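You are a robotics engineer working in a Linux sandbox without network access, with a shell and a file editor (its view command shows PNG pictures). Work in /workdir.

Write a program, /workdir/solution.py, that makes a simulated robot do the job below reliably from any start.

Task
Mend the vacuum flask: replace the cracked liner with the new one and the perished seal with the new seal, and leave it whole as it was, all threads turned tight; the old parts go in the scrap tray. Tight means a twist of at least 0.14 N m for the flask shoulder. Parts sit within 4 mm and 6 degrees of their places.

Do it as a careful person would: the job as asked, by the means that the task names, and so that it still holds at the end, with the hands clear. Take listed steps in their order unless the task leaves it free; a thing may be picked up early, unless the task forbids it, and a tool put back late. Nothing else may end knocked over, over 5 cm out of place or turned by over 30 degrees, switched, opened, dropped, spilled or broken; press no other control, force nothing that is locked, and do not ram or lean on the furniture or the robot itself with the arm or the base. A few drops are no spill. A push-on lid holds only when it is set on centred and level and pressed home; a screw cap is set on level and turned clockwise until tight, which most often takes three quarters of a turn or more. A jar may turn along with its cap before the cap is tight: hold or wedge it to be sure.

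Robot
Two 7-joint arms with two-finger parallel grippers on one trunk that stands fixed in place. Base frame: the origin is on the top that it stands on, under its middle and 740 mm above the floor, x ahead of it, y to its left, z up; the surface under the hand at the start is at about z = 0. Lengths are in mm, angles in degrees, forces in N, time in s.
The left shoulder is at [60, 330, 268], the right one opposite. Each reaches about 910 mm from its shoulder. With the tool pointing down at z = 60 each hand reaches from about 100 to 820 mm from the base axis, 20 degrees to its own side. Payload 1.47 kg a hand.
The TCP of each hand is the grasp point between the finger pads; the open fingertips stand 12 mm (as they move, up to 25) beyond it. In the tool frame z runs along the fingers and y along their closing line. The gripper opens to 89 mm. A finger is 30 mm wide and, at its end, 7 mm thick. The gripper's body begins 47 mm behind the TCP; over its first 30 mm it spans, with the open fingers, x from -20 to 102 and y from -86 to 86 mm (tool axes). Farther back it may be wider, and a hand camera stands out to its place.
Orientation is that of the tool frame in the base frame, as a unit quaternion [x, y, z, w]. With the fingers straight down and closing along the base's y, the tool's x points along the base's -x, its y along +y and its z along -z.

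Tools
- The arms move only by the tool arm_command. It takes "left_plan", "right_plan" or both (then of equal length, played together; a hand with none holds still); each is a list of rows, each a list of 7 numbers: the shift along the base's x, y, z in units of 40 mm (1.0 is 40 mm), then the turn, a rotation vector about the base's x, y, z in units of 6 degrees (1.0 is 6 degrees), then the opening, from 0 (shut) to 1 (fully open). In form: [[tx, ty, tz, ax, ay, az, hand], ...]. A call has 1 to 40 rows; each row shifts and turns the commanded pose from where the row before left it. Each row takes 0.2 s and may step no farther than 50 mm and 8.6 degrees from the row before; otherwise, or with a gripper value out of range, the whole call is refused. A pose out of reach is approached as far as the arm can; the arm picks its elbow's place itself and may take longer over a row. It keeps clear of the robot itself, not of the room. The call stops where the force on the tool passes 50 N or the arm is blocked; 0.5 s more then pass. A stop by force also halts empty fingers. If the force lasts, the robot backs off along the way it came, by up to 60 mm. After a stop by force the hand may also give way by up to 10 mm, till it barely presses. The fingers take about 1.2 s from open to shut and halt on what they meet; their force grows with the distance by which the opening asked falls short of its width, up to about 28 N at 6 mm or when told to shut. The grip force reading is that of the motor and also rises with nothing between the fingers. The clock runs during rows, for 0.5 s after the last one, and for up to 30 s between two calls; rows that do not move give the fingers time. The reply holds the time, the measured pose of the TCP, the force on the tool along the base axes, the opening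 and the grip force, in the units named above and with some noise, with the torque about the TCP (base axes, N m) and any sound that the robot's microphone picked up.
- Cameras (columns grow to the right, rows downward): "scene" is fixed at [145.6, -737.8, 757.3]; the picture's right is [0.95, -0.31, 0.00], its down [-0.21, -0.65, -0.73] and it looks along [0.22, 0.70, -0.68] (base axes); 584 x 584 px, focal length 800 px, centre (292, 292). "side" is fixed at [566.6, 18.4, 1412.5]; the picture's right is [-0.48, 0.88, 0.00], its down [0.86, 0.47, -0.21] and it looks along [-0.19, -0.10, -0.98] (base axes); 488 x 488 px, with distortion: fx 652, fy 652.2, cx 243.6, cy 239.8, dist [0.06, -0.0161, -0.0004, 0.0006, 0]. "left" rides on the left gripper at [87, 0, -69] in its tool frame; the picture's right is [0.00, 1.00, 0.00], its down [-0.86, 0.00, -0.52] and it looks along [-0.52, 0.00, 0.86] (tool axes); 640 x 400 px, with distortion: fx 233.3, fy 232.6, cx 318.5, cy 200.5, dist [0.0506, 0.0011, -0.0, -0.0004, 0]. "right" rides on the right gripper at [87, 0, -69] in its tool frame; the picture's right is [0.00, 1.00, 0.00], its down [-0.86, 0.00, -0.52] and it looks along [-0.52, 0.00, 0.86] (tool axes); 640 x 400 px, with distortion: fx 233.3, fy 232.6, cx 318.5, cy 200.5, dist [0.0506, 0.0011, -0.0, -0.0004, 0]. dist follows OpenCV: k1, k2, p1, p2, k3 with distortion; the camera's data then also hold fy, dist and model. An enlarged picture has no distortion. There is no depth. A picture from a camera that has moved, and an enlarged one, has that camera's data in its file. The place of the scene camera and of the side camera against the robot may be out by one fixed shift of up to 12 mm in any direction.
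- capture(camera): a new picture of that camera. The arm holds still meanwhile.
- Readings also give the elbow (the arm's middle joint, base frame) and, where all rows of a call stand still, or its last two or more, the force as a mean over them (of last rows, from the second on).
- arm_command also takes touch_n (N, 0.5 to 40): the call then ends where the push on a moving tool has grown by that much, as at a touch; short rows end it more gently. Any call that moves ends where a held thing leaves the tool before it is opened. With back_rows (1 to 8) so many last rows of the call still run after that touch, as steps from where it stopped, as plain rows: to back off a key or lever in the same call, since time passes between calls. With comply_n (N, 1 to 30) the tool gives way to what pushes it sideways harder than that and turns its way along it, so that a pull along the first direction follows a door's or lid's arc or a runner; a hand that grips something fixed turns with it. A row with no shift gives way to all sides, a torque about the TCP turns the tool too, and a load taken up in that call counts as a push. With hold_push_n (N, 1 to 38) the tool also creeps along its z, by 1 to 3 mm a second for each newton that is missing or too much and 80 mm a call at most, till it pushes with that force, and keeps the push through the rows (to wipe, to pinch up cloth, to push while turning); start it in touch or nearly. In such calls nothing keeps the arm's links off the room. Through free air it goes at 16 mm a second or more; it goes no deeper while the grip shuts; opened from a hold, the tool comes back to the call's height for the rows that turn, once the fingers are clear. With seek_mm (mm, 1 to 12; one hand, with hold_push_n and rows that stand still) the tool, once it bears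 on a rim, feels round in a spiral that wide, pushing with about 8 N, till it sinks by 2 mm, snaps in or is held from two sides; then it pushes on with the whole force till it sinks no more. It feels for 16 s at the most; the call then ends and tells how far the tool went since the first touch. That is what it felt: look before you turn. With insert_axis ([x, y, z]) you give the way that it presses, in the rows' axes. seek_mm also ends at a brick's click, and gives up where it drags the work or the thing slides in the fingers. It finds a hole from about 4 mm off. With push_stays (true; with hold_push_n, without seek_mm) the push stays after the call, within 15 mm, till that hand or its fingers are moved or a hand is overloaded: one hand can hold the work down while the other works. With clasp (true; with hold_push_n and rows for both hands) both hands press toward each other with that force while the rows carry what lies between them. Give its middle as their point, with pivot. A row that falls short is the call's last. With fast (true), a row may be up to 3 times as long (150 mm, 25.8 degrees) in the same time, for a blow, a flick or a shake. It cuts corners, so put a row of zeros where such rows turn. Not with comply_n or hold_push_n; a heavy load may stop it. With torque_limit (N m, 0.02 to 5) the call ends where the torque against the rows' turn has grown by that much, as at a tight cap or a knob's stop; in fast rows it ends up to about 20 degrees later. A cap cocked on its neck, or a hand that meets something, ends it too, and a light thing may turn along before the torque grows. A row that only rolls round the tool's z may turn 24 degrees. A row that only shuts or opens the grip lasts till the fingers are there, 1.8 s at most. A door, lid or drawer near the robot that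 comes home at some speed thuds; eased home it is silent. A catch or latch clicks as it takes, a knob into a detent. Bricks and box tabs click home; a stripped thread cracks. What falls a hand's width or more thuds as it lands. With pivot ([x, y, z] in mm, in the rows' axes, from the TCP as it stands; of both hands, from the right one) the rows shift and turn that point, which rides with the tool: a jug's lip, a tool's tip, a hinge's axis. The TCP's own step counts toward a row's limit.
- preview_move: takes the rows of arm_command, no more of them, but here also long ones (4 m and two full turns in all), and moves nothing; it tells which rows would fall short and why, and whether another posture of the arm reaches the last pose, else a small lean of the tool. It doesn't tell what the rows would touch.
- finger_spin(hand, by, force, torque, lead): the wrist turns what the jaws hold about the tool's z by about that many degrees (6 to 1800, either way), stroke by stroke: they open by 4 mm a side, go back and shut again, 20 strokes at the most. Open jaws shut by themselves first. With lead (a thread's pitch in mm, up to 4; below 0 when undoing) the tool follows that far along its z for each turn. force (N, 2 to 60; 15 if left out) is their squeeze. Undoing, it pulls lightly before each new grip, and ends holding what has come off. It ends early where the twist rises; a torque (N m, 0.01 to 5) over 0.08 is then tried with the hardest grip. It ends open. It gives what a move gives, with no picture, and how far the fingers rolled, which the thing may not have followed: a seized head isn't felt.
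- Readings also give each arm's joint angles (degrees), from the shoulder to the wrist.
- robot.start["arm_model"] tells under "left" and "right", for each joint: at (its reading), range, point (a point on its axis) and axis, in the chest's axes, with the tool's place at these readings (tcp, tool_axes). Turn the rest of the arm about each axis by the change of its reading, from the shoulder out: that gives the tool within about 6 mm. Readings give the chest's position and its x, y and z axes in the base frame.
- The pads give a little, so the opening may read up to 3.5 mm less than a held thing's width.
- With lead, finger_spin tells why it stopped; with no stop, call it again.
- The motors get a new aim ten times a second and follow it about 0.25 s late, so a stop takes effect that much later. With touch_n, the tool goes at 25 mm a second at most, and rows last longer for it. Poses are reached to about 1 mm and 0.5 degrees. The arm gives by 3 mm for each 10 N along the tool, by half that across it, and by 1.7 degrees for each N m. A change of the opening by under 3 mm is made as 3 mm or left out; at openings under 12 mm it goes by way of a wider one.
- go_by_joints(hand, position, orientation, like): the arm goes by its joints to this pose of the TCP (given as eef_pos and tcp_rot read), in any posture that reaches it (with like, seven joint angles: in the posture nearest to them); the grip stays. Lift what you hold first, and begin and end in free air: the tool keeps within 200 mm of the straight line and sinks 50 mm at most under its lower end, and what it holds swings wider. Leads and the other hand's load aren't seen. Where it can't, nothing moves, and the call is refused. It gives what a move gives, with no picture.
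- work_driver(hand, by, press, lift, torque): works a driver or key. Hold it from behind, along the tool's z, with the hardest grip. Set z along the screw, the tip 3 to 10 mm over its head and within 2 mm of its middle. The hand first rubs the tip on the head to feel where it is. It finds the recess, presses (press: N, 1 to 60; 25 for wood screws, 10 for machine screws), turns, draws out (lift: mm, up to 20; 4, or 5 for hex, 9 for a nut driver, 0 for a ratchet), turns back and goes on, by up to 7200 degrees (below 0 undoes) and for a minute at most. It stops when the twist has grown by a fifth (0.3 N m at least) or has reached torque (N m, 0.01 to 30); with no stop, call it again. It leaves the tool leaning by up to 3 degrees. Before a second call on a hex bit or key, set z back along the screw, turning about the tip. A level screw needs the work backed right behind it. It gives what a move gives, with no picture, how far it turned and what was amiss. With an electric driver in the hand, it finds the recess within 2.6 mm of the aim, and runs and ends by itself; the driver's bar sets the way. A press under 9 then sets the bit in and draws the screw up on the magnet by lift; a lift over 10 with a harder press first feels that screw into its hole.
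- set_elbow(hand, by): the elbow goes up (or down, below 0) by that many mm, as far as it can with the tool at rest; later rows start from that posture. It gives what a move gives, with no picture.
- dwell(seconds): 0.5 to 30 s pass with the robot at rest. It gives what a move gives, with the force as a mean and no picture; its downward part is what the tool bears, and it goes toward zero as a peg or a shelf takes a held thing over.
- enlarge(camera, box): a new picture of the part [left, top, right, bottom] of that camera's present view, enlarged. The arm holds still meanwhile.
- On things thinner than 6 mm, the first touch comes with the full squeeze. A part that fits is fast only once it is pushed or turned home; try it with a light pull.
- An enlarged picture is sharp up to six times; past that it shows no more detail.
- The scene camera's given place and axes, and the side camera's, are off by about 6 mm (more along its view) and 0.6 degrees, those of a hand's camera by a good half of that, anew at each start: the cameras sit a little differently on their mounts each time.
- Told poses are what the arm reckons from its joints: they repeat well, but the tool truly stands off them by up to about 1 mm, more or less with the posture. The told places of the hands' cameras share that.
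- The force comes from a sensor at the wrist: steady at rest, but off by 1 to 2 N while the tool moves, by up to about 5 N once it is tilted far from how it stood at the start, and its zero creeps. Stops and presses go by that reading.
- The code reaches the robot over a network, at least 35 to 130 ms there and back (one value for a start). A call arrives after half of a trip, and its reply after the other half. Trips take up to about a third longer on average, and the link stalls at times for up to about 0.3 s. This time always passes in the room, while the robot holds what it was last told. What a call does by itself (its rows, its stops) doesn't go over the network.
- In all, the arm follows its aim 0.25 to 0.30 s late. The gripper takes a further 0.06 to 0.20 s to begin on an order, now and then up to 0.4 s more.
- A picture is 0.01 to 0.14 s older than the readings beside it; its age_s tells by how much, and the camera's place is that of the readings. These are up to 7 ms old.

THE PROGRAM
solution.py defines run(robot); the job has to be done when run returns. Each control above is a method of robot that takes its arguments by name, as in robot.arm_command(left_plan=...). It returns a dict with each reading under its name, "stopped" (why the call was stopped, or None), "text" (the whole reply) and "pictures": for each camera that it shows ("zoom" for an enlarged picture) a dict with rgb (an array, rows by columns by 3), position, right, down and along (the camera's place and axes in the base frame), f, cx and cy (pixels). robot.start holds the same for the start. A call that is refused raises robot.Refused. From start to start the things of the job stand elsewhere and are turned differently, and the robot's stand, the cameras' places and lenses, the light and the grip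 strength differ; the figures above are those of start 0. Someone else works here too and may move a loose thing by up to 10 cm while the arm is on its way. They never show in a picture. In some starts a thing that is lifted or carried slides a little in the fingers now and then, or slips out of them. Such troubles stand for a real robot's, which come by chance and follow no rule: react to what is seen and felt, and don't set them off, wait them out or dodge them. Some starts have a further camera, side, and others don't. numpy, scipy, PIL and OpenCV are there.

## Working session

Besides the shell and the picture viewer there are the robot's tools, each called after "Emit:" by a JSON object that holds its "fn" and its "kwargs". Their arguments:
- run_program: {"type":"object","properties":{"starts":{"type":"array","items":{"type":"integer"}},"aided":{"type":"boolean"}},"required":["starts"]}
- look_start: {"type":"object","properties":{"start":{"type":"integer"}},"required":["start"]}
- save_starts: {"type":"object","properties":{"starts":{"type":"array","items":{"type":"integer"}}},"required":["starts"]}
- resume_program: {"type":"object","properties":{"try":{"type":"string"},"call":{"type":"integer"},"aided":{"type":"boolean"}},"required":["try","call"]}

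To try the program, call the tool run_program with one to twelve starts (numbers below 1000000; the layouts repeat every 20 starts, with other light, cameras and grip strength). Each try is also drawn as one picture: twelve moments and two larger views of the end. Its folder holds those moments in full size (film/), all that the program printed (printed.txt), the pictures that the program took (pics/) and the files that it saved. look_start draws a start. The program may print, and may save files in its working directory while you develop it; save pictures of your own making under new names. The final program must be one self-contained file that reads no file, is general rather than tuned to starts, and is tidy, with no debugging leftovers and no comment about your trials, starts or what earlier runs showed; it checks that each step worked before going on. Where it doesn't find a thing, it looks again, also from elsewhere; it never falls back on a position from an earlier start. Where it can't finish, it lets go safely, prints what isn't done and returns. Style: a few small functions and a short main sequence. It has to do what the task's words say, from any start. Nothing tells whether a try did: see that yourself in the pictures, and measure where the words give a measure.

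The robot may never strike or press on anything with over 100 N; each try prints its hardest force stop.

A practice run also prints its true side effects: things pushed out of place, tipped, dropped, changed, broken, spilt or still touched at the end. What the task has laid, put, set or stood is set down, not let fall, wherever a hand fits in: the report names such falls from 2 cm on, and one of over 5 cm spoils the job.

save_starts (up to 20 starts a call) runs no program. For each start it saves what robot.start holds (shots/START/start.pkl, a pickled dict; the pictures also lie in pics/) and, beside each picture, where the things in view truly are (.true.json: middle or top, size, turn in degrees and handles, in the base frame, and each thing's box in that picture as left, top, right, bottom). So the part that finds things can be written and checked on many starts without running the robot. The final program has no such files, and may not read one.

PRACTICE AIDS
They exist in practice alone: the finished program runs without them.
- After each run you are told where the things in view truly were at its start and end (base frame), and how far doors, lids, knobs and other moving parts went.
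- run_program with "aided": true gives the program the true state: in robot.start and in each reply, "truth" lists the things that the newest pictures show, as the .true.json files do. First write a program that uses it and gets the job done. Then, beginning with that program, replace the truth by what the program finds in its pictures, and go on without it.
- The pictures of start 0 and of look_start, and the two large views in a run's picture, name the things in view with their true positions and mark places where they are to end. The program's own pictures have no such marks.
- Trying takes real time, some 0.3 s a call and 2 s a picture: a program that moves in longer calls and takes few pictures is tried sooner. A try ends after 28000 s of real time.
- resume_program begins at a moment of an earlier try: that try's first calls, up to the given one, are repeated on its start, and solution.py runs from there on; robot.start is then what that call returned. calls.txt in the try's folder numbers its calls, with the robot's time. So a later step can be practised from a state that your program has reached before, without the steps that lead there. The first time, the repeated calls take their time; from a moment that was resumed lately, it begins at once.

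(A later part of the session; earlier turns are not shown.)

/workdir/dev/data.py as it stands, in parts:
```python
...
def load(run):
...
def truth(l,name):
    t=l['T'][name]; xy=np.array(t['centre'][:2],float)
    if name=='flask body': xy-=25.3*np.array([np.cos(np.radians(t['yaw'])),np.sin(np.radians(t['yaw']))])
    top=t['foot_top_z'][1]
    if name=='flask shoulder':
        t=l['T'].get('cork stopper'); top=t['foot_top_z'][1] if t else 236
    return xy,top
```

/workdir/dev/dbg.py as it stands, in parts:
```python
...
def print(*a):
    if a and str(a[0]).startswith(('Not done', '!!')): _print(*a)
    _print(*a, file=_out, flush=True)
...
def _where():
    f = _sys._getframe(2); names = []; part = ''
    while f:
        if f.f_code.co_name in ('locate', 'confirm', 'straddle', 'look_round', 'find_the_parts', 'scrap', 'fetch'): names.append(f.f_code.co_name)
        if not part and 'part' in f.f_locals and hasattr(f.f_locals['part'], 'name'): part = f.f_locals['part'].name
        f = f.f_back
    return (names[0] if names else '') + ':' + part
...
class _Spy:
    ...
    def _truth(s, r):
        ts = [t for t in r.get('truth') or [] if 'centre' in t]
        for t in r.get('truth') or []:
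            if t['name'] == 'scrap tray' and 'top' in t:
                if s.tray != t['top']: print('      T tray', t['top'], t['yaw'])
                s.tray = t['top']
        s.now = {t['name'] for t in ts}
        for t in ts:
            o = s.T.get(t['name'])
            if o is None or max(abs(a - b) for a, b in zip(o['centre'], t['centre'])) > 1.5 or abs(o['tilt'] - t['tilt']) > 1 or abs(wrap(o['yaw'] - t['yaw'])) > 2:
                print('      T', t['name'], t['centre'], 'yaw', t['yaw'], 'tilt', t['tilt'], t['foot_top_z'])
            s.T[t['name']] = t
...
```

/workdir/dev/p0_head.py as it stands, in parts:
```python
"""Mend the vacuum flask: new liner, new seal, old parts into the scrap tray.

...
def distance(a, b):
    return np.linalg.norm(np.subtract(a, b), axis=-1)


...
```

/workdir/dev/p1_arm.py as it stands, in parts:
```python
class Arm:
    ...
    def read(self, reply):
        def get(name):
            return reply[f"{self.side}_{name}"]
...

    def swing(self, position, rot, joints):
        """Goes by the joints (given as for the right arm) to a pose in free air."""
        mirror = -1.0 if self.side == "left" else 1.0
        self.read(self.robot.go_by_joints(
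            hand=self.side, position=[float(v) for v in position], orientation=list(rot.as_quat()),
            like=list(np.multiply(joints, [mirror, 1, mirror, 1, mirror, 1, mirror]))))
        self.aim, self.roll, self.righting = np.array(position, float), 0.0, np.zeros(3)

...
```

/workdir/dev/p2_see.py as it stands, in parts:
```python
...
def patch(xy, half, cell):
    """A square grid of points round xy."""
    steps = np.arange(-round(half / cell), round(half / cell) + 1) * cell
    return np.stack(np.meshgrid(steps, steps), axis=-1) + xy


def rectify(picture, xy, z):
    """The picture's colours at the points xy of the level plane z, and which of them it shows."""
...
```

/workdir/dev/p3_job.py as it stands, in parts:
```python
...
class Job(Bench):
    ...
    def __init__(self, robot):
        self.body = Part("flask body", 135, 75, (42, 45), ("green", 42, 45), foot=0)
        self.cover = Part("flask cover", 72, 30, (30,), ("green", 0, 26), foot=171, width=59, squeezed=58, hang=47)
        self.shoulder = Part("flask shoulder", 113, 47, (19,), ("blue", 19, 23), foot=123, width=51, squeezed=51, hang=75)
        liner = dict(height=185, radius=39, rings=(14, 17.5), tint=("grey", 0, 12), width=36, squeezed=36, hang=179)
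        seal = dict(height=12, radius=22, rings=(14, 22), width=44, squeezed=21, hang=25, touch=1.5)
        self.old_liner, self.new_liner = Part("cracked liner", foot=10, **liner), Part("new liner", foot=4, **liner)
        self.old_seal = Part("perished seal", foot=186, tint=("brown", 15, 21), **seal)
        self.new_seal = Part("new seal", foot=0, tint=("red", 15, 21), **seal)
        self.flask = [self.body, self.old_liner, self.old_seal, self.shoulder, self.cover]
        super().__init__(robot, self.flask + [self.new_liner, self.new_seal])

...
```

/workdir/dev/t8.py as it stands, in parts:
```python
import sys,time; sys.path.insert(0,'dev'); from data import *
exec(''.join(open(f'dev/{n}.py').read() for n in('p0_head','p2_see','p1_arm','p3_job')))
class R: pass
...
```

View /workdir/v/m.png

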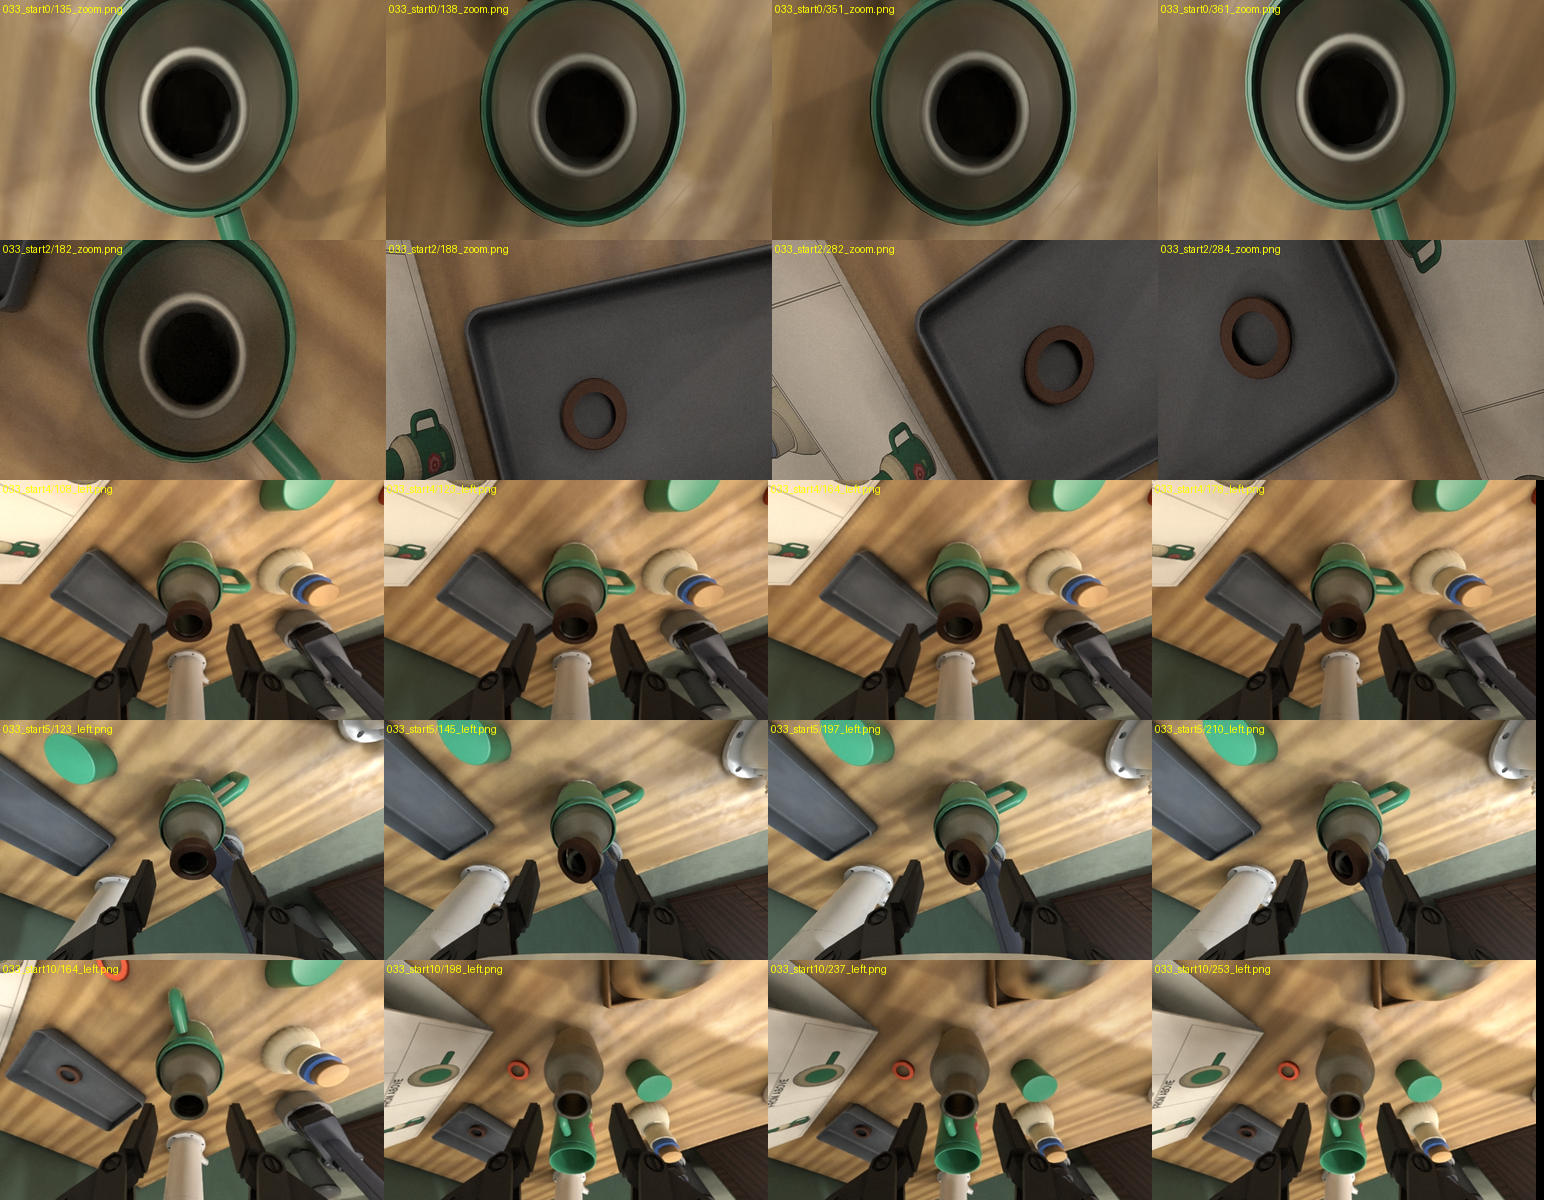

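```bash
cd /workdir; cat > dev/t9.py <<'E'
import sys,time; sys.path.insert(0,'dev'); from data import *
exec(''.join(open(f'dev/{n}.py').read() for n in('p0_head','p2_see','p1_arm','p3_job')))
np.set_printoptions(precision=2,suppress=True,linewidth=200)
out={}
for run in sorted(glob.glob('runs/033_*')):
    for l in load(run):
        n=l['tag'].split(':')[1]
        if l['tag'].split(':')[0] not in('locate','confirm','straddle') or n not in [t['name'] for t in l['truth']]: continue
        xy,top=truth(l,n)
        if n=='flask shoulder': top=l['T'][n]['foot_top_z'][0]+113
        q=pic(l)
        if l['kind']=='enlarge' and distance(q['position'][:2],xy)>15: continue
        for nm,r0,r1 in {'cracked liner':[('',0,10)],'new liner':[('',0,10)],'perished seal':[('',16,20)],'new seal':[('',16,20)],'flask shoulder':[('',0,14)],'flask cover':[('',0,24)]}.get(n,[]):
            g=patch(xy,r1,1.); im,sh=rectify(q,g,top); d=distance(g,xy); m=(d>=r0)&(d<=r1)&sh
            if m.sum()<20: continue
            c=np.median(im[m],0); med=np.median(q['rgb'].sum(-1))
            out.setdefault((n,l['kind']),[]).append([(c[0]-c[1])/(c[0]+c[1]+10),(c[2]-c[1])/(c[2]+c[1]+10),(c[0]-c[1])/(c[0]+c[1]+40),(c[2]-c[1])/(c[2]+c[1]+40),c.sum(),c.sum()/med])
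for k,v in sorted(out.items()):
    v=np.array(v); print(k,len(v)); print(np.percentile(v,[0,10,50,90,100],axis=0).T.round(2).tolist())
E
python3 dev/t9.py
```

```text
('cracked liner', 'capture') 21
[[-0.01, 0.01, 0.09, 0.16, 0.17], [-0.32, -0.31, -0.13, -0.08, -0.05], [-0.0, 0.01, 0.05, 0.1, 0.1], [-0.16, -0.16, -0.09, -0.04, -0.02], [7.79, 15.14, 36.92, 137.65, 158.74], [0.03, 0.06, 0.13, 0.56, 0.64]]
('cracked liner', 'enlarge') 68
[[-0.0, 0.01, 0.04, 0.05, 0.05], [-0.15, -0.14, -0.13, -0.04, 0.0], [-0.0, 0.0, 0.02, 0.02, 0.02], [-0.07, -0.06, -0.05, -0.01, 0.0], [2.02, 2.87, 16.41, 19.82, 25.19], [0.01, 0.01, 0.06, 0.08, 0.1]]
('flask cover', 'capture') 11
[[-0.3, -0.3, -0.26, -0.2, -0.19], [-0.15, -0.15, -0.12, -0.09, -0.05], [-0.25, -0.23, -0.21, -0.16, -0.16], [-0.12, -0.11, -0.1, -0.08, -0.04], [126.45, 143.42, 183.7, 239.04, 261.8], [0.4, 0.47, 0.62, 0.81, 0.82]]
('flask cover', 'enlarge') 38
[[-0.31, -0.3, -0.23, -0.17, -0.16], [-0.16, -0.13, -0.1, -0.07, -0.03], [-0.26, -0.26, -0.2, -0.16, -0.14], [-0.14, -0.11, -0.09, -0.06, -0.03], [162.46, 224.56, 308.94, 397.07, 450.73], [0.74, 0.83, 1.03, 1.25, 1.26]]
('flask shoulder', 'capture') 11
[[0.1, 0.1, 0.11, 0.13, 0.13], [-0.21, -0.19, -0.15, -0.13, -0.11], [0.08, 0.08, 0.09, 0.11, 0.12], [-0.16, -0.15, -0.13, -0.1, -0.09], [163.57, 167.23, 199.08, 286.14, 311.4], [0.48, 0.58, 0.7, 0.99, 0.99]]
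('flask shoulder', 'enlarge') 34
[[0.08, 0.09, 0.11, 0.12, 0.16], [-0.21, -0.19, -0.16, -0.13, -0.09], [0.07, 0.08, 0.1, 0.11, 0.14], [-0.18, -0.16, -0.14, -0.12, -0.09], [227.29, 268.27, 362.79, 467.43, 516.44], [0.9, 0.95, 1.07, 1.29, 1.31]]
('new liner', 'capture') 2
[[-0.04, -0.04, -0.03, -0.02, -0.02], [0.03, 0.03, 0.03, 0.03, 0.03], [-0.03, -0.03, -0.02, -0.01, -0.01], [0.02, 0.02, 0.02, 0.02, 0.02], [100.6, 102.3, 109.1, 115.9, 117.6], [0.32, 0.32, 0.35, 0.37, 0.38]]
('new liner', 'enlarge') 9
[[-0.03, -0.02, -0.01, 0.0, 0.0], [-0.05, -0.05, -0.01, 0.04, 0.04], [-0.02, -0.02, -0.0, 0.0, 0.0], [-0.04, -0.04, -0.01, 0.03, 0.03], [46.99, 59.59, 92.26, 225.68, 234.18], [0.16, 0.19, 0.31, 0.74, 0.77]]
('new seal', 'capture') 4
[[0.07, 0.09, 0.22, 0.34, 0.34], [-0.15, -0.15, -0.13, -0.11, -0.1], [0.07, 0.08, 0.19, 0.29, 0.3], [-0.13, -0.12, -0.11, -0.09, -0.08], [225.49, 226.69, 239.03, 263.2, 269.48], [0.71, 0.74, 0.83, 1.01, 1.07]]
('new seal', 'enlarge') 20
[[-0.02, 0.01, 0.17, 0.37, 0.41], [-0.19, -0.18, -0.13, -0.1, -0.09], [-0.02, 0.0, 0.15, 0.33, 0.36], [-0.14, -0.13, -0.1, -0.08, -0.07], [110.79, 119.87, 161.58, 327.29, 380.54], [0.44, 0.45, 0.59, 0.99, 1.15]]
('perished seal', 'capture') 28
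[[-0.02, -0.01, 0.15, 0.21, 0.22], [-0.17, -0.17, -0.12, -0.06, -0.04], [-0.02, -0.01, 0.1, 0.15, 0.16], [-0.12, -0.11, -0.08, -0.04, -0.03], [59.06, 66.34, 89.32, 252.53, 296.46], [0.23, 0.25, 0.29, 0.75, 0.9]]
('perished seal', 'enlarge') 64
[[0.01, 0.08, 0.14, 0.18, 0.19], [-0.14, -0.13, -0.1, -0.05, -0.03], [0.01, 0.07, 0.11, 0.15, 0.15], [-0.1, -0.1, -0.08, -0.03, -0.02], [99.77, 129.13, 161.9, 217.52, 234.75], [0.44, 0.51, 0.59, 0.71, 0.77]]
```

```bash
cd /workdir; for s in 2 5 10; do echo == $s; awk '/STEP scrap_the_seal/{f=1} /STEP scrap_the_liner/{f=0} f' runs/033_start$s/log.txt | awk '/PEAK straddle/{c=14} c>0{print; c--}' | grep -v NOTE | cut -c1-150 | sed 's/ j=.*\]//' | head -34; done
```

```text
== 2
   PEAK straddle [199.6  70.9] 0.5
  88  184.0 l 7 {'touch_n': 3.0} p=[199.2, 68.7, 203.0] h=-60 F=[0.0, 0.0, -0.2] M=[0.01, 0.0, 0.0] w=66.0 g=0.1
  89  185.8 l 3  p=[199.2, 68.7, 203.0] h=-60 F=[-0.03, 0.0, -0.22] M=[-0.01, 0.0, 0.0] w=43.2 g=2.3
  90  187.0 l 3  p=[199.2, 68.7, 203.0] h=-60 F=[-0.01, -0.01, -0.24] M=[0.01, -0.01, 0.0] w=43.2 g=2.5
  91  188.2 l 10  p=[199.2, 68.7, 212.6] h=-60 F=[0.0, 0.1, -0.4] M=[0.0, -0.01, -0.01] w=42.3 g=1.2 STOP stopped in
   PULL [199.2  68.7 212.6] 42.3 1.2 -0.4
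  92  190.0 l 6  p=[198.9, 68.6, 220.8] h=-60 F=[0.22, 0.02, -0.28] M=[0.0, 0.02, -0.02] w=42.8 g=1.6
   PULL [198.9  68.6 220.8] 42.8 1.6 -0.28
  93  192.4 l 3  p=[199.0, 66.9, 225.7] h=-60 F=[-1.4, -0.77, 4.84] M=[0.01, 0.13, -0.01] w=0.0 g=17.6
!! setback scrap_the_seal the perished seal is not in the hand
  94  193.4 l 1  p=[199.1, 67.0, 225.5] h=-60 F=[-2.13, -1.12, 6.67] M=[0.02, 0.04, 0.0] w=0.0 g=19.3 STOP stopped i
  95  195.0 l 3  p=[199.0, 66.9, 225.4] h=-60 F=[0.29, -0.1, -0.22] M=[0.0, 0.05, -0.01] w=16.0 g=0.0
  96  196.8 l 6  p=[199.4, 67.2, 304.3] h=-60 F=[0.3, -0.1, -0.2] M=[0.02, 0.04, -0.02] w=16.0 g=0.2
  97  198.2 l 4  p=[199.3, 67.2, 304.1] h=-60 F=[0.24, -0.07, -0.23] M=[0.01, 0.02, -0.02] w=16.0 g=0.1
   PEAK straddle [202.6  72.1] 0.61
 108  216.7 l 7 {'touch_n': 3.0} p=[202.9, 70.5, 203.2] h=-60 F=[-0.2, -0.1, -0.4] M=[0.03, -0.03, -0.01] w=66.0 g=0.1 j=[15, -45, 40, 150, 29, 70, -2
 109  218.3 l 3  p=[202.8, 70.5, 203.2] h=-60 F=[-0.3, -0.27, -0.4] M=[0.05, -0.04, -0.02] w=43.2 g=2.9
 110  219.5 l 3  p=[202.8, 70.5, 203.1] h=-60 F=[-0.34, -0.27, -0.4] M=[0.03, -0.03, -0.02] w=43.2 g=2.3
 111  220.8 l 10  p=[203.2, 70.1, 213.9] h=-60 F=[0.0, 0.2, -0.2] M=[-0.01, -0.04, 0.0] w=40.0 g=1.0 STOP stopped in
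   PULL [203.2  70.1 213.9] 40.0 1.0 -0.2
 112  222.6 l 6  p=[203.3, 70.1, 220.8] h=-60 F=[-0.1, 0.15, 0.0] M=[-0.02, 0.0, 0.0] w=42.3 g=0.0
   PULL [203.3  70.1 220.8] 42.3 0.0 0.0
 113  224.4 l 3  p=[204.0, 68.3, 225.9] h=-60 F=[-0.95, -0.98, 5.25] M=[-0.08, -0.12, -0.04] w=13.6 g=24.4
!! setback scrap_the_seal the perished seal is not in the hand
 114  225.2 l 1  p=[203.9, 68.3, 225.8] h=-60 F=[-1.08, -1.57, 6.95] M=[-0.08, -0.11, -0.02] w=13.6 g=23.2
 115  227.8 l 3  p=[203.7, 67.8, 227.4] h=-60 F=[-0.32, -0.71, 1.16] M=[0.04, 0.01, -0.01] w=29.2 g=0.0
 116  229.6 l 6  p=[203.7, 70.2, 299.5] h=-60 F=[0.2, -0.1, -0.4] M=[0.02, 0.01, 0.01] w=29.2 g=0.1
 117  231.6 l 7  p=[340.0, 199.6, 430.6] h=-25 F=[0.4, -0.6, -0.1] M=[0.07, 0.05, -0.01] w=29.2 g=0.1
   PEAK straddle [207.7  70. ] 0.61
 126  246.5 l 7 {'touch_n': 3.0} p=[208.4, 69.7, 203.3] h=-60 F=[0.0, 0.1, -0.2] M=[-0.02, 0.0, 0.01] w=66.0 g=0.0
 127  248.3 l 3  p=[208.5, 69.7, 203.3] h=-60 F=[-0.12, 0.04, -0.07] M=[-0.02, 0.0, 0.0] w=43.2 g=4.7
 128  249.5 l 3  p=[208.4, 69.7, 203.3] h=-60 F=[-0.19, 0.02, -0.06] M=[-0.01, 0.0, 0.01] w=43.2 g=4.1
 129  250.8 l 10  p=[208.2, 70.2, 213.6] h=-60 F=[-0.2, 0.2, -0.7] M=[-0.01, -0.04, 0.01] w=41.7 g=0.6 STOP stopped 
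   PULL [208.2  70.2 213.6] 41.7 0.6 -0.7
== 5
   PEAK straddle [122.1 -18.3] 0.67
  99  189.7 l 7 {'touch_n': 3.0} p=[121.4, -16.3, 203.1] h=-40 F=[0.2, 0.5, 0.4] M=[-0.07, 0.04, -0.01] w=66.1 g=0.2
 100  191.8 l 3  p=[121.4, -16.3, 203.0] h=-40 F=[0.2, 0.3, 0.61] M=[-0.05, 0.05, -0.01] w=43.2 g=5.5
 101  193.0 l 3  p=[121.3, -16.3, 203.0] h=-40 F=[0.2, 0.26, 0.66] M=[-0.06, 0.04, -0.01] w=43.2 g=5.9
 102  194.0 l 10  p=[121.6, -16.6, 211.1] h=-40 F=[0.2, 0.4, 0.3] M=[-0.06, 0.01, -0.01] w=41.2 g=0.9 STOP stopped in
   PULL [121.6 -16.6 211.1] 41.2 0.9 0.3
 103  196.0 l 7  p=[121.7, -16.4, 221.7] h=-40 F=[-0.03, 0.18, 0.39] M=[-0.02, -0.02, -0.01] w=41.2 g=1.5
   PULL [121.7 -16.4 221.7] 41.2 1.5 0.39
 104  198.0 l 3  p=[122.4, -16.3, 223.0] h=-40 F=[0.59, 1.16, 2.47] M=[-0.05, -0.01, -0.02] w=22.0 g=28.0
 105  199.7 l 7  p=[121.3, -16.5, 236.2] h=-40 F=[0.11, 0.32, 0.48] M=[-0.05, 0.02, -0.01] w=0.0 g=22.4 STOP stopped 
!! setback scrap_the_seal the perished seal is not in the hand
 106  200.5 l 1  p=[121.3, -16.5, 236.1] h=-40 F=[0.03, 0.26, 0.43] M=[-0.03, 0.04, -0.01] w=0.0 g=22.8
 107  202.1 l 3  p=[121.3, -16.5, 236.0] h=-40 F=[0.03, 0.26, 0.45] M=[-0.03, 0.02, -0.01] w=15.9 g=0.1
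 108  203.6 l 5  p=[121.9, -16.7, 300.6] h=-40 F=[-0.1, 0.1, 0.5] M=[-0.03, 0.0, -0.01] w=15.9 g=0.0
   PEAK straddle [125.  -13.7] 0.15
 118  220.8 l 7 {'touch_n': 3.0} p=[127.2, -10.3, 203.2] h=-30 F=[0.0, 0.5, 0.6] M=[-0.09, -0.01, 0.0] w=66.4 g=0.1
 119  222.9 l 3  p=[127.4, -10.5, 203.9] h=-30 F=[-0.77, -0.32, 2.34] M=[-0.1, 0.03, 0.0] w=44.7 g=8.5
 120  224.1 l 3  p=[127.5, -10.5, 203.9] h=-30 F=[-1.1, -0.61, 3.37] M=[-0.09, 0.02, 0.0] w=44.7 g=8.6
 121  226.7 l 10  p=[127.3, -10.2, 221.0] h=-30 F=[0.26, 0.69, -1.3] M=[-0.01, -0.04, -0.02] w=44.7 g=7.9
   PULL [127.3 -10.2 221. ] 44.7 7.9 -1.3
 122  232.7 l 3  p=[127.3, -10.1, 221.0] h=-30 F=[0.38, 0.8, -1.16] M=[0.15, -0.15, -0.02] w=44.4 g=26.1
!! setback scrap_the_seal the perished seal is not in the hand
 123  233.4 l 1  p=[127.2, -10.1, 221.0] h=-30 F=[0.56, 0.91, -0.94] M=[0.16, -0.16, -0.02] w=44.4 g=25.6
 124  235.0 l 3  p=[127.3, -10.3, 221.2] h=-30 F=[0.07, 0.51, 0.2] M=[-0.12, 0.01, -0.02] w=60.9 g=0.0
 125  236.6 l 5  p=[127.4, -9.7, 299.5] h=-30 F=[0.2, 0.2, 0.5] M=[-0.05, 0.04, -0.01] w=60.9 g=0.0
 126  239.2 l 10  p=[339.5, 200.5, 429.3] h=-25 F=[0.1, 0.3, 0.7] M=[-0.05, 0.02, -0.01] w=60.9 g=0.0
 127  240.2 l go_by_joints  p=[339.4, 200.1, 430.3] h=-25 F=[0.1, 0.2, 0.5] M=[-0.04, 0.02, -0.01] w=60.9 g=0.1
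 128  242.8 l 10  p=[140.7, 72.5, 300.2] h=-100 F=[0.0, 0.8, 0.7] M=[-0.12, 0.01, -0.01] w=60.9 g=0.1
   PEAK straddle [128.9 -19.2] 0.2
 135  253.6 l 7 {'touch_n': 3.0} p=[127.7, -11.3, 202.9] h=-30 F=[0.2, 0.4, 0.6] M=[-0.07, 0.05, -0.01] w=65.5 g=0.0
 136  255.2 l 3  p=[127.6, -11.5, 203.1] h=-30 F=[0.0, 0.14, 0.71] M=[-0.07, 0.08, -0.02] w=44.4 g=7.0
 137  256.4 l 3  p=[127.6, -11.5, 203.1] h=-30 F=[0.06, 0.18, 0.71] M=[-0.06, 0.05, -0.01] w=44.4 g=7.4
 138  259.0 l 10  p=[127.6, -11.1, 221.3] h=-30 F=[0.14, 0.41, -1.47] M=[0.01, -0.05, -0.01] w=44.1 g=6.2
   PULL [127.6 -11.1 221.3] 44.1 6.2 -1.47
== 10
   PEAK straddle [297.5  99.5] 0.35
  87  181.7 l 7 {'touch_n': 3.0} p=[299.7, 99.1, 203.0] h=-40 F=[-0.1, 0.1, 0.0] M=[-0.02, -0.02, 0.0] w=66.0 g=0.2
  88  183.5 l 3  p=[299.7, 99.2, 202.9] h=-40 F=[-0.16, 0.13, 0.0] M=[-0.03, -0.02, -0.01] w=43.2 g=5.3
  89  184.8 l 3  p=[299.7, 99.2, 202.9] h=-40 F=[-0.17, 0.13, 0.0] M=[-0.02, -0.03, 0.0] w=43.2 g=4.7
  90  186.4 l 10  p=[299.6, 98.8, 219.0] h=-40 F=[-0.5, 0.0, -0.2] M=[-0.01, -0.07, -0.01] w=50.8 g=0.8 STOP stopped 
   PULL [299.6  98.8 219. ] 50.8 0.8 -0.2
  91  187.9 l 4  p=[299.6, 99.1, 221.3] h=-40 F=[0.09, 0.13, -0.08] M=[-0.01, 0.01, -0.02] w=41.6 g=0.0
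   PULL [299.6  99.1 221.3] 41.6 0.0 -0.08
  92  190.3 l 3  p=[300.1, 99.0, 222.3] h=-40 F=[-0.04, 0.57, 3.37] M=[0.05, 0.06, -0.02] w=0.0 g=21.9
!! setback scrap_the_seal the perished seal is not in the hand
  93  191.1 l 1  p=[300.0, 98.9, 222.3] h=-40 F=[0.52, 1.64, 3.36] M=[0.04, 0.06, -0.02] w=0.0 g=21.9
  94  192.8 l 3  p=[299.3, 98.2, 223.1] h=-40 F=[0.15, 0.67, 3.84] M=[0.02, 0.03, -0.01] w=15.6 g=0.1
  95  194.6 l 6  p=[299.5, 98.9, 299.9] h=-40 F=[0.1, 0.3, 0.0] M=[-0.05, 0.01, -0.01] w=15.9 g=0.1
  96  196.4 l 6  p=[340.3, 200.4, 429.9] h=-25 F=[0.0, 0.4, 0.0] M=[-0.06, 0.0, -0.01] w=15.9 g=0.1
   PEAK straddle [299.9 100.6] 0.39
 105  212.3 l 7 {'touch_n': 3.0} p=[300.9, 100.0, 203.2] h=-40 F=[0.4, 0.3, 0.2] M=[-0.05, 0.05, 0.0] w=66.0 g=0.1
 106  214.3 l 3  p=[301.0, 100.1, 203.3] h=-40 F=[0.42, 0.46, 0.23] M=[-0.05, 0.07, -0.01] w=42.8 g=3.7
 107  215.5 l 3  p=[301.0, 100.1, 203.3] h=-40 F=[0.48, 0.53, 0.25] M=[-0.06, 0.05, 0.0] w=42.8 g=3.0
 108  216.7 l 10  p=[301.1, 100.0, 212.3] h=-40 F=[0.0, 0.4, 0.2] M=[-0.05, -0.01, -0.01] w=41.6 g=0.4 STOP stopped i
   PULL [301.1 100.  212.3] 41.6 0.4 0.2
 109  218.7 l 7  p=[301.2, 99.9, 221.2] h=-40 F=[0.1, 0.02, -0.27] M=[0.0, 0.0, -0.01] w=41.6 g=0.9
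   PULL [301.2  99.9 221.2] 41.6 0.9 -0.27
 110  220.6 l 3  p=[301.6, 99.9, 222.1] h=-40 F=[0.21, 0.06, 1.41] M=[0.01, 0.03, -0.01] w=20.4 g=27.4
 111  222.6 l 7  p=[301.1, 100.4, 236.6] h=-40 F=[0.0, 0.3, 0.0] M=[-0.04, 0.01, -0.01] w=20.4 g=27.7
 112  224.2 l 5  p=[300.7, 100.0, 300.7] h=-40 F=[0.0, 0.3, 0.0] M=[-0.05, 0.0, -0.01] w=20.4 g=27.2
 113  228.2 l 17  p=[384.0, 415.6, 430.1] h=90 F=[-0.1, 0.3, -0.2] M=[-0.06, -0.01, -0.01] w=20.4 g=27.9
 114 l capture look_round:perished seal
      T perished seal [385.0, 417.0, 409.0] yaw 104.0 tilt 1 [402.0, 415.0]
```

```bash
cd /workdir && wc -l dev/p*.py dev/dbg.py && cat dev/p0_head.py dev/p2_see.py
```

```text
   56 dev/p0_head.py
  128 dev/p1_arm.py
  157 dev/p2_see.py
  457 dev/p3_job.py
  417 dev/p3_old.py
   99 dev/dbg.py
 1314 total
"""Mend the vacuum flask: new liner, new seal, old parts into the scrap tray.

Every part is round and stands upright. Wide pictures from a hand's camera find it, and two looks
straight down on it measure its axis. Lengths are in mm, angles in degrees, forces in N, twists in N m.
"""
from dataclasses import dataclass, replace

import cv2
import numpy as np
from scipy import ndimage
from scipy.optimize import brute
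from scipy.signal import fftconvolve
from scipy.spatial.transform import Rotation

OPEN = 88.8             # the gripper's full opening
TIP = 24.5              # how far nearly shut fingers reach beyond the TCP
MAX_ROLL = 130.0        # how far the hand may turn from facing away from its shoulder
CLEAR_Z = 300.0         # empty fingers pass over everything on the table at this height
HOME_Z = 430.0          # the arms change their posture and take wide pictures at this height
HAND_OUTLINE = np.array([(102, 20), (102, -20), (70, 0), (0, 86), (0, -86), (25, 60), (25, -60),
                         (-25, 60), (-25, -60), (-55, 0)])
TRAY = (115.0, 75.0)    # half its length and half its width
PITCH = 3.0             # of the shoulder's thread
TIGHT = 0.24            # the twist to which the shoulder is screwed
TRIES = 6               # for each step
CELL = 5.0
GRID = np.stack(np.meshgrid(np.arange(-100, 800, CELL), np.arange(-750, 650, CELL)), axis=-1)


class Setback(Exception):
    """Something did not go as it should; the step has to begin again."""


def wrap(angle):
    return (angle + 180.0) % 360.0 - 180.0


def unit(angle):
    angle = np.radians(angle)
    return np.stack([np.cos(angle), np.sin(angle)], axis=-1)


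def frame(heading):
    """The directions ahead and to the left, as rows."""
    return unit([heading, heading + 90.0])


def distance(a, b):
    return np.linalg.norm(np.subtract(a, b), axis=-1)


def fingers_down(heading):
    """Tool orientation with the fingers down and the camera sticking out toward heading."""
    return Rotation.from_euler("xz", [180.0, heading], degrees=True)


@dataclass(eq=False)
class Part:
    """A round, upright part: its shape, its look from above, how it is gripped and where it stands now."""
    name: str
    height: float
    radius: float
    rings: tuple            # radii of the round edges of its top
    tint: tuple             # a colour, and the radii between which it shows
    foot: float             # height of its underside
    width: float = 0.0      # where the fingers take it
    squeezed: float = 0.0   # that width in a shut grip
    hang: float = 0.0       # of its underside below the TCP
    touch: float = 2.5      # the push by which it is felt to rest
    xy: np.ndarray = None

    @property
    def top(self):
        return self.foot + self.height


def patch(xy, half, cell):
    """A square grid of points round xy."""
    steps = np.arange(-round(half / cell), round(half / cell) + 1) * cell
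    return np.stack(np.meshgrid(steps, steps), axis=-1) + xy


def rectify(picture, xy, z):
    """The picture's colours at the points xy of the level plane z, and which of them it shows."""
    ray = np.dstack([xy, np.full(xy.shape[:2], z)]) - picture["position"]
    depth = np.maximum(ray @ picture["along"], 1.0)
    u, v = ray @ picture["right"] / depth, ray @ picture["down"] / depth
    k1, k2 = picture.get("dist", (0.0, 0.0))[:2]
    square = np.minimum(u * u + v * v, 9.0)
    gain = 1 + k1 * square + k2 * square**2
    cols = (picture["cx"] + picture["f"] * u * gain).astype(np.float32)
    rows = (picture["cy"] + picture.get("fy", picture["f"]) * v * gain).astype(np.float32)
    rgb = picture["rgb"].astype(np.float32)
    shown = (cols > 1) & (cols < rgb.shape[1] - 2) & (rows > 1) & (rows < rgb.shape[0] - 2)
    return cv2.remap(rgb, cols, rows, cv2.INTER_LINEAR, borderMode=cv2.BORDER_REPLICATE), shown


def tinted(rgb, colour):
    """Where the picture has this colour, whatever the light."""
    r, g, b = np.moveaxis(rgb, -1, 0)
    redder, bluer = (r - g) / (r + g + 10), (b - g) / (b + g + 10)
    return {"green": (redder < -0.08) & (bluer < 0.05), "red": redder > 0.2, "blue": bluer > 0.12,
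            "brown": (redder > 0.06) & (bluer > -0.13), "wood": (redder > 0.03) & (bluer < -0.11),
            "grey": (abs(redder) < 0.07) & (abs(bluer) < 0.08)}[colour]


def edges(rgb, shown):
    """Edge directions as complex numbers of twice the angle, of size 1 where an edge is clear."""
    smooth = cv2.GaussianBlur(np.log(rgb + 20), (0, 0), 0.8)
    slope = np.gradient(smooth, axis=1) + 1j * np.gradient(smooth, axis=0)
    return shown * (slope**2).sum(axis=-1) / ((abs(slope)**2).sum(axis=-1) + 0.004)


def likeness(picture, part, grid):
    """From 0 to 1: how much the picture looks as if the part stood at each point of the grid."""
    cell = grid[0, 1, 0] - grid[0, 0, 0]
    rgb, shown = rectify(picture, grid, part.top)
    offset = patch(0, max(*part.rings, part.tint[2]) + 2 * cell, cell) @ [1, 1j]
    rings = sum(np.exp(-((abs(offset) - radius) / cell) ** 2) for radius in part.rings)
    roundness = fftconvolve(edges(rgb, shown), rings * np.exp(-2j * np.angle(offset)) / rings.sum(), "same")
    colour, inner, outer = part.tint
    band = (abs(offset) >= inner) & (abs(offset) <= outer)
    coloured = fftconvolve(tinted(rgb, colour) * shown, band / band.sum(), "same")
    return np.maximum(roundness.real, 0) * np.clip(2 * coloured, 0, 1)


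def peak(score, grid):
    best = np.unravel_index(np.argmax(score), score.shape)
    return grid[best], score[best]


def axis_of(picture, part, guess):
    """The point near the guess round which the rings of the part's top come out sharpest."""
    radii = np.arange(min(part.rings) - 2.5, max(part.rings) + 2.5, 0.15)
    spokes = radii[:, None] * unit(np.arange(0, 360, 4.0))[:, None]
    spokes = spokes[rectify(picture, guess + 1.08 * spokes, part.top)[1].all(axis=1)]

    def blur(shift):
        r, g, b = np.log(rectify(picture, guess + shift + spokes, part.top)[0] + 20).mean(axis=0).T
        slopes = ndimage.gaussian_filter1d([3 * (r - g), 3 * (b - g), g], 1.5, order=1, mode="nearest")
        return -np.sum(slopes**2)
    return guess + brute(blur, [(-2, 2)] * 2, Ns=9)


def find_tray(pictures):
    """Middle and direction of the dark grey rectangle that stands out most from the table."""
    votes, views = np.zeros((2, *GRID.shape[:2]))
    for picture in pictures:
        rgb, shown = rectify(picture, GRID, 20.0)
        light = rgb.sum(axis=-1) / np.median(rgb.sum(axis=-1)[shown & tinted(rgb, "wood")])
        votes += shown & tinted(rgb, "grey") & (light > 0.15) & (light < 0.9)
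        views += shown
    found = []
    for angle in range(0, 180, 5):
        outside = np.max(abs(patch(0, 170, CELL) @ frame(angle).T) - TRAY, axis=-1)
        inside, round_it = outside < 0, (outside >= 0) & (outside < 25)
        shape = inside / inside.sum() - round_it / round_it.sum()
        found.append((*peak(fftconvolve(votes / np.maximum(views, 1), shape, "same"), GRID), angle))
    xy, score, angle = max(found, key=lambda tray: tray[1])
    if score < 0.5:
        raise Setback("the scrap tray was not found")
    return xy, angle


def bare_table(pictures):
    """The cells of GRID in which any of the pictures shows the table's wood."""
    plans = [rectify(picture, GRID, 0.0) for picture in pictures]
    return np.any([shown & tinted(rgb, "wood") for rgb, shown in plans], axis=0)


class Camera:
    """A hand's camera. It learns how far it is off its told place from seeing one point at two headings."""

    def __init__(self, robot, side, pos, rot):
        self.robot, self.side = robot, side
        told = robot.start["pictures"][side]
        self.ahead, _, self.above = rot.inv().apply(told["position"] - pos) * [1, -1, -1]
        plumb = rot.apply([0, 0, 1])
        row = told["cy"] + told["f"] * (plumb @ told["down"]) / (plumb @ told["along"])
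        self.plumb_box = [int(told["cx"] - 96), max(int(row - 60), 0), int(told["cx"] + 96), int(row + 60)]
        self.error = np.zeros(4)    # ahead and left at 200 mm under the camera, and their growth per 100 mm
        self.terms, self.gaps = np.diag([0.03, 0.03, 0.4, 0.4]), np.zeros(4)

    @staticmethod
    def sway(picture, z):
        """The matrix that turns the camera's error into the shift of what it sees at height z."""
        turn = frame(np.degrees(np.arctan2(-picture["along"][1], -picture["along"][0]))).T
        return np.hstack([turn, turn * (picture["position"][2] - z - 200) / 100])

    def wide(self):
        picture = self.robot.capture(camera=self.side)["pictures"][self.side]
        shift = self.sway(picture, picture["position"][2] - 200) @ self.error
        return {**picture, "position": picture["position"] - np.r_[shift, 0]}

    def sight(self, part):
        """The part's axis as seen straight under the camera, with that look's sway; None if it isn't there."""
        picture = self.robot.enlarge(camera=self.side, box=self.plumb_box)["pictures"]["zoom"]
        grid = patch(part.xy, max(part.rings) + 25, 0.6)
        xy, score = peak(likeness(picture, part, grid), grid)
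        return (axis_of(picture, part, xy), self.sway(picture, part.top)) if score > 0.25 else None

    def place(self, sighting):
        return sighting[0] - sighting[1] @ self.error

    def learn(self, first, second):
        """Takes in two sightings of one thing, unless it has moved between them."""
        untaught = len(self.gaps) == 4
        if distance(self.place(first), self.place(second)) < (25 if untaught else 4):
            self.terms = np.vstack([self.terms, first[1] - second[1]])
            self.gaps = np.r_[self.gaps, first[0] - second[0]]
            self.error = np.linalg.lstsq(self.terms, self.gaps, rcond=None)[0]
```

```bash
cd /workdir && cat dev/p1_arm.py
```

```text
class Arm:
    """One arm with its fingers down. Roll is the hand's heading against its line from the shoulder."""

    def __init__(self, robot, side):
        self.robot, self.side = robot, side
        self.base = np.array(robot.start["arm_model"][side]["point"][0][:2])
        self.home = self.base + [280.0, -130.0 * np.sign(self.base[1])]
        self.opening = OPEN
        self.read(robot.start)
        self.resync()
        self.camera = Camera(robot, side, self.pos, self.rot)

    def read(self, reply):
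        def get(name):
            return reply[f"{self.side}_{name}"]
        self.pos = np.array(get("eef_pos"), float)
        self.rot = Rotation.from_quat(get("tcp_rot"))
        self.push = reply.get(f"{self.side}_mean force", get("force"))[2]
        self.twist = get("moment")[2]
        self.width, self.squeeze = get("width"), get("grip_force")

    def bearing(self, xy):
        return np.degrees(np.arctan2(xy[1] - self.base[1], xy[0] - self.base[0]))

    @property
    def heading(self):
        return self.bearing(self.aim) + self.roll

    def resync(self):
        """Takes the measured pose for the commanded one, as the robot does after a stop."""
        x, y, _ = self.rot.apply([1, 0, 0])
        heading = np.degrees(np.arctan2(y, x))
        self.aim, self.roll = self.pos.copy(), wrap(heading - self.bearing(self.pos))
        self.righting = (fingers_down(heading) * self.rot.inv()).as_rotvec(degrees=True)

    def reaches(self, xy, z):
        """Whether the hand gets there with its fingers down, neither cramped nor stretched nor at the other arm."""
        nearest, farthest = (76.0 + np.sqrt(max(span**2 - (z - 21.0) ** 2, 75.0**2)) for span in (150.0, 630.0))
        return nearest <= distance(xy, self.base) <= farthest and distance(xy, self.base * [1, -1]) > 200

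    def row(self, shift=(0, 0, 0), turn=(0, 0, 0)):
        return [*np.divide(shift, 40.0), *np.divide(turn, 6.0), min(self.opening / OPEN, 1.0)]

    def play(self, rows, **options):
        """Runs the rows; returns why they were stopped, or None."""
        for first in range(0, len(rows), 40):
            reply = self.robot.arm_command(**{f"{self.side}_plan": rows[first:first + 40]}, **options)
            self.read(reply)
            if reply["stopped"]:
                return reply["stopped"]
        return None

    def grip(self, opening):
        """Opens or shuts the fingers and waits till they are at rest."""
        self.opening = opening
        for _ in range(4):
            before = self.width
            self.play([self.row()] * 3)
            if abs(self.width - before) < 1.0 or self.squeeze > 15 or abs(self.width - opening) < 1.0:
                return

    def tilt(self, turn):
        count = int(np.linalg.norm(turn) / 6) + 1
        return [self.row(turn=turn / count)] * count if turn.any() else []

    def go(self, xy=None, z=None, roll=None, step=40.0):
        """A straight move through free air; the heading stays unless a roll is given."""
        goal = np.r_[self.aim[:2] if xy is None else xy, self.aim[2] if z is None else z]
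        swept = self.bearing(goal) - self.bearing(self.aim)
        roll = self.roll - swept if roll is None else roll
        shift, turn = goal - self.aim, roll + swept - self.roll
        count = int(max(np.linalg.norm(shift) / step, abs(turn) / (8.4 if shift.any() else 23.0))) + 1
        rows = self.tilt(self.righting) + [self.row(shift / count, (0, 0, turn / count))] * count
        stopped = self.play(rows + [self.row()])
        if not stopped and distance(self.pos, goal) > 2.0:
            stopped = self.play([self.row()] * 4)
        self.aim, self.roll, self.righting = goal, roll, np.zeros(3)
        if stopped or distance(self.pos, goal) > 5.0:
            self.resync()
            raise Setback(f"the {self.side} hand was held up on its way ({stopped})")

    def lower(self, z, touch=3.0, step=5.0):
        """Goes straight down to z; returns True if it touched something on the way."""
        count = int(abs(z - self.aim[2]) / step) + 1
        rows = [self.row((0, 0, (z - self.aim[2]) / count))] * count
        stopped = self.play(rows + [self.row()], touch_n=touch)
        self.aim[2] = self.pos[2] if stopped else z
        return bool(stopped)

    def lift(self, by, step=10.0):
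        count = int(abs(by) / step) + 1
        self.aim[2] += by
        if self.play([self.row((0, 0, by / count))] * count + [self.row()] * 3):
            self.resync()

    def turn_pressing(self, by, push, step=20.0, **options):
        """Turns (counter-clockwise from above) while pressing down; returns why it stopped."""
        count = int(abs(by) / step) + 1
        rows = [self.row()] * 4 + [self.row(turn=(0, 0, by / count))] * count
        stopped = self.play(rows, hold_push_n=push, **options)
        self.roll += by
        if stopped:
            self.resync()
        return stopped

    def ease(self):
        """Stops pressing down."""
        self.play([self.row()] * 8, hold_push_n=1)
        self.aim[2] = self.pos[2]

    def swing(self, position, rot, joints):
        """Goes by the joints (given as for the right arm) to a pose in free air."""
        mirror = -1.0 if self.side == "left" else 1.0
        self.read(self.robot.go_by_joints(
            hand=self.side, position=[float(v) for v in position], orientation=list(rot.as_quat()),
            like=list(np.multiply(joints, [mirror, 1, mirror, 1, mirror, 1, mirror]))))
        self.aim, self.roll, self.righting = np.array(position, float), 0.0, np.zeros(3)

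    def swing_home(self):
        """Brings the hand to its home with the elbow straight above the line from the shoulder."""
        self.swing([*self.home, HOME_Z], fingers_down(self.bearing(self.home)), [25, -29, 0, 112, 0, 97, 0])

    def park(self):
        """Stands the arm up over its own foot, out of the other arm's way."""
        rot = fingers_down(0.0) * Rotation.from_euler("y", 40.0, degrees=True)
        self.swing([*(self.base + [360.0, 0.0]), 740.0], rot, [0, -12, 0, 52, 0, 100, 0])
```

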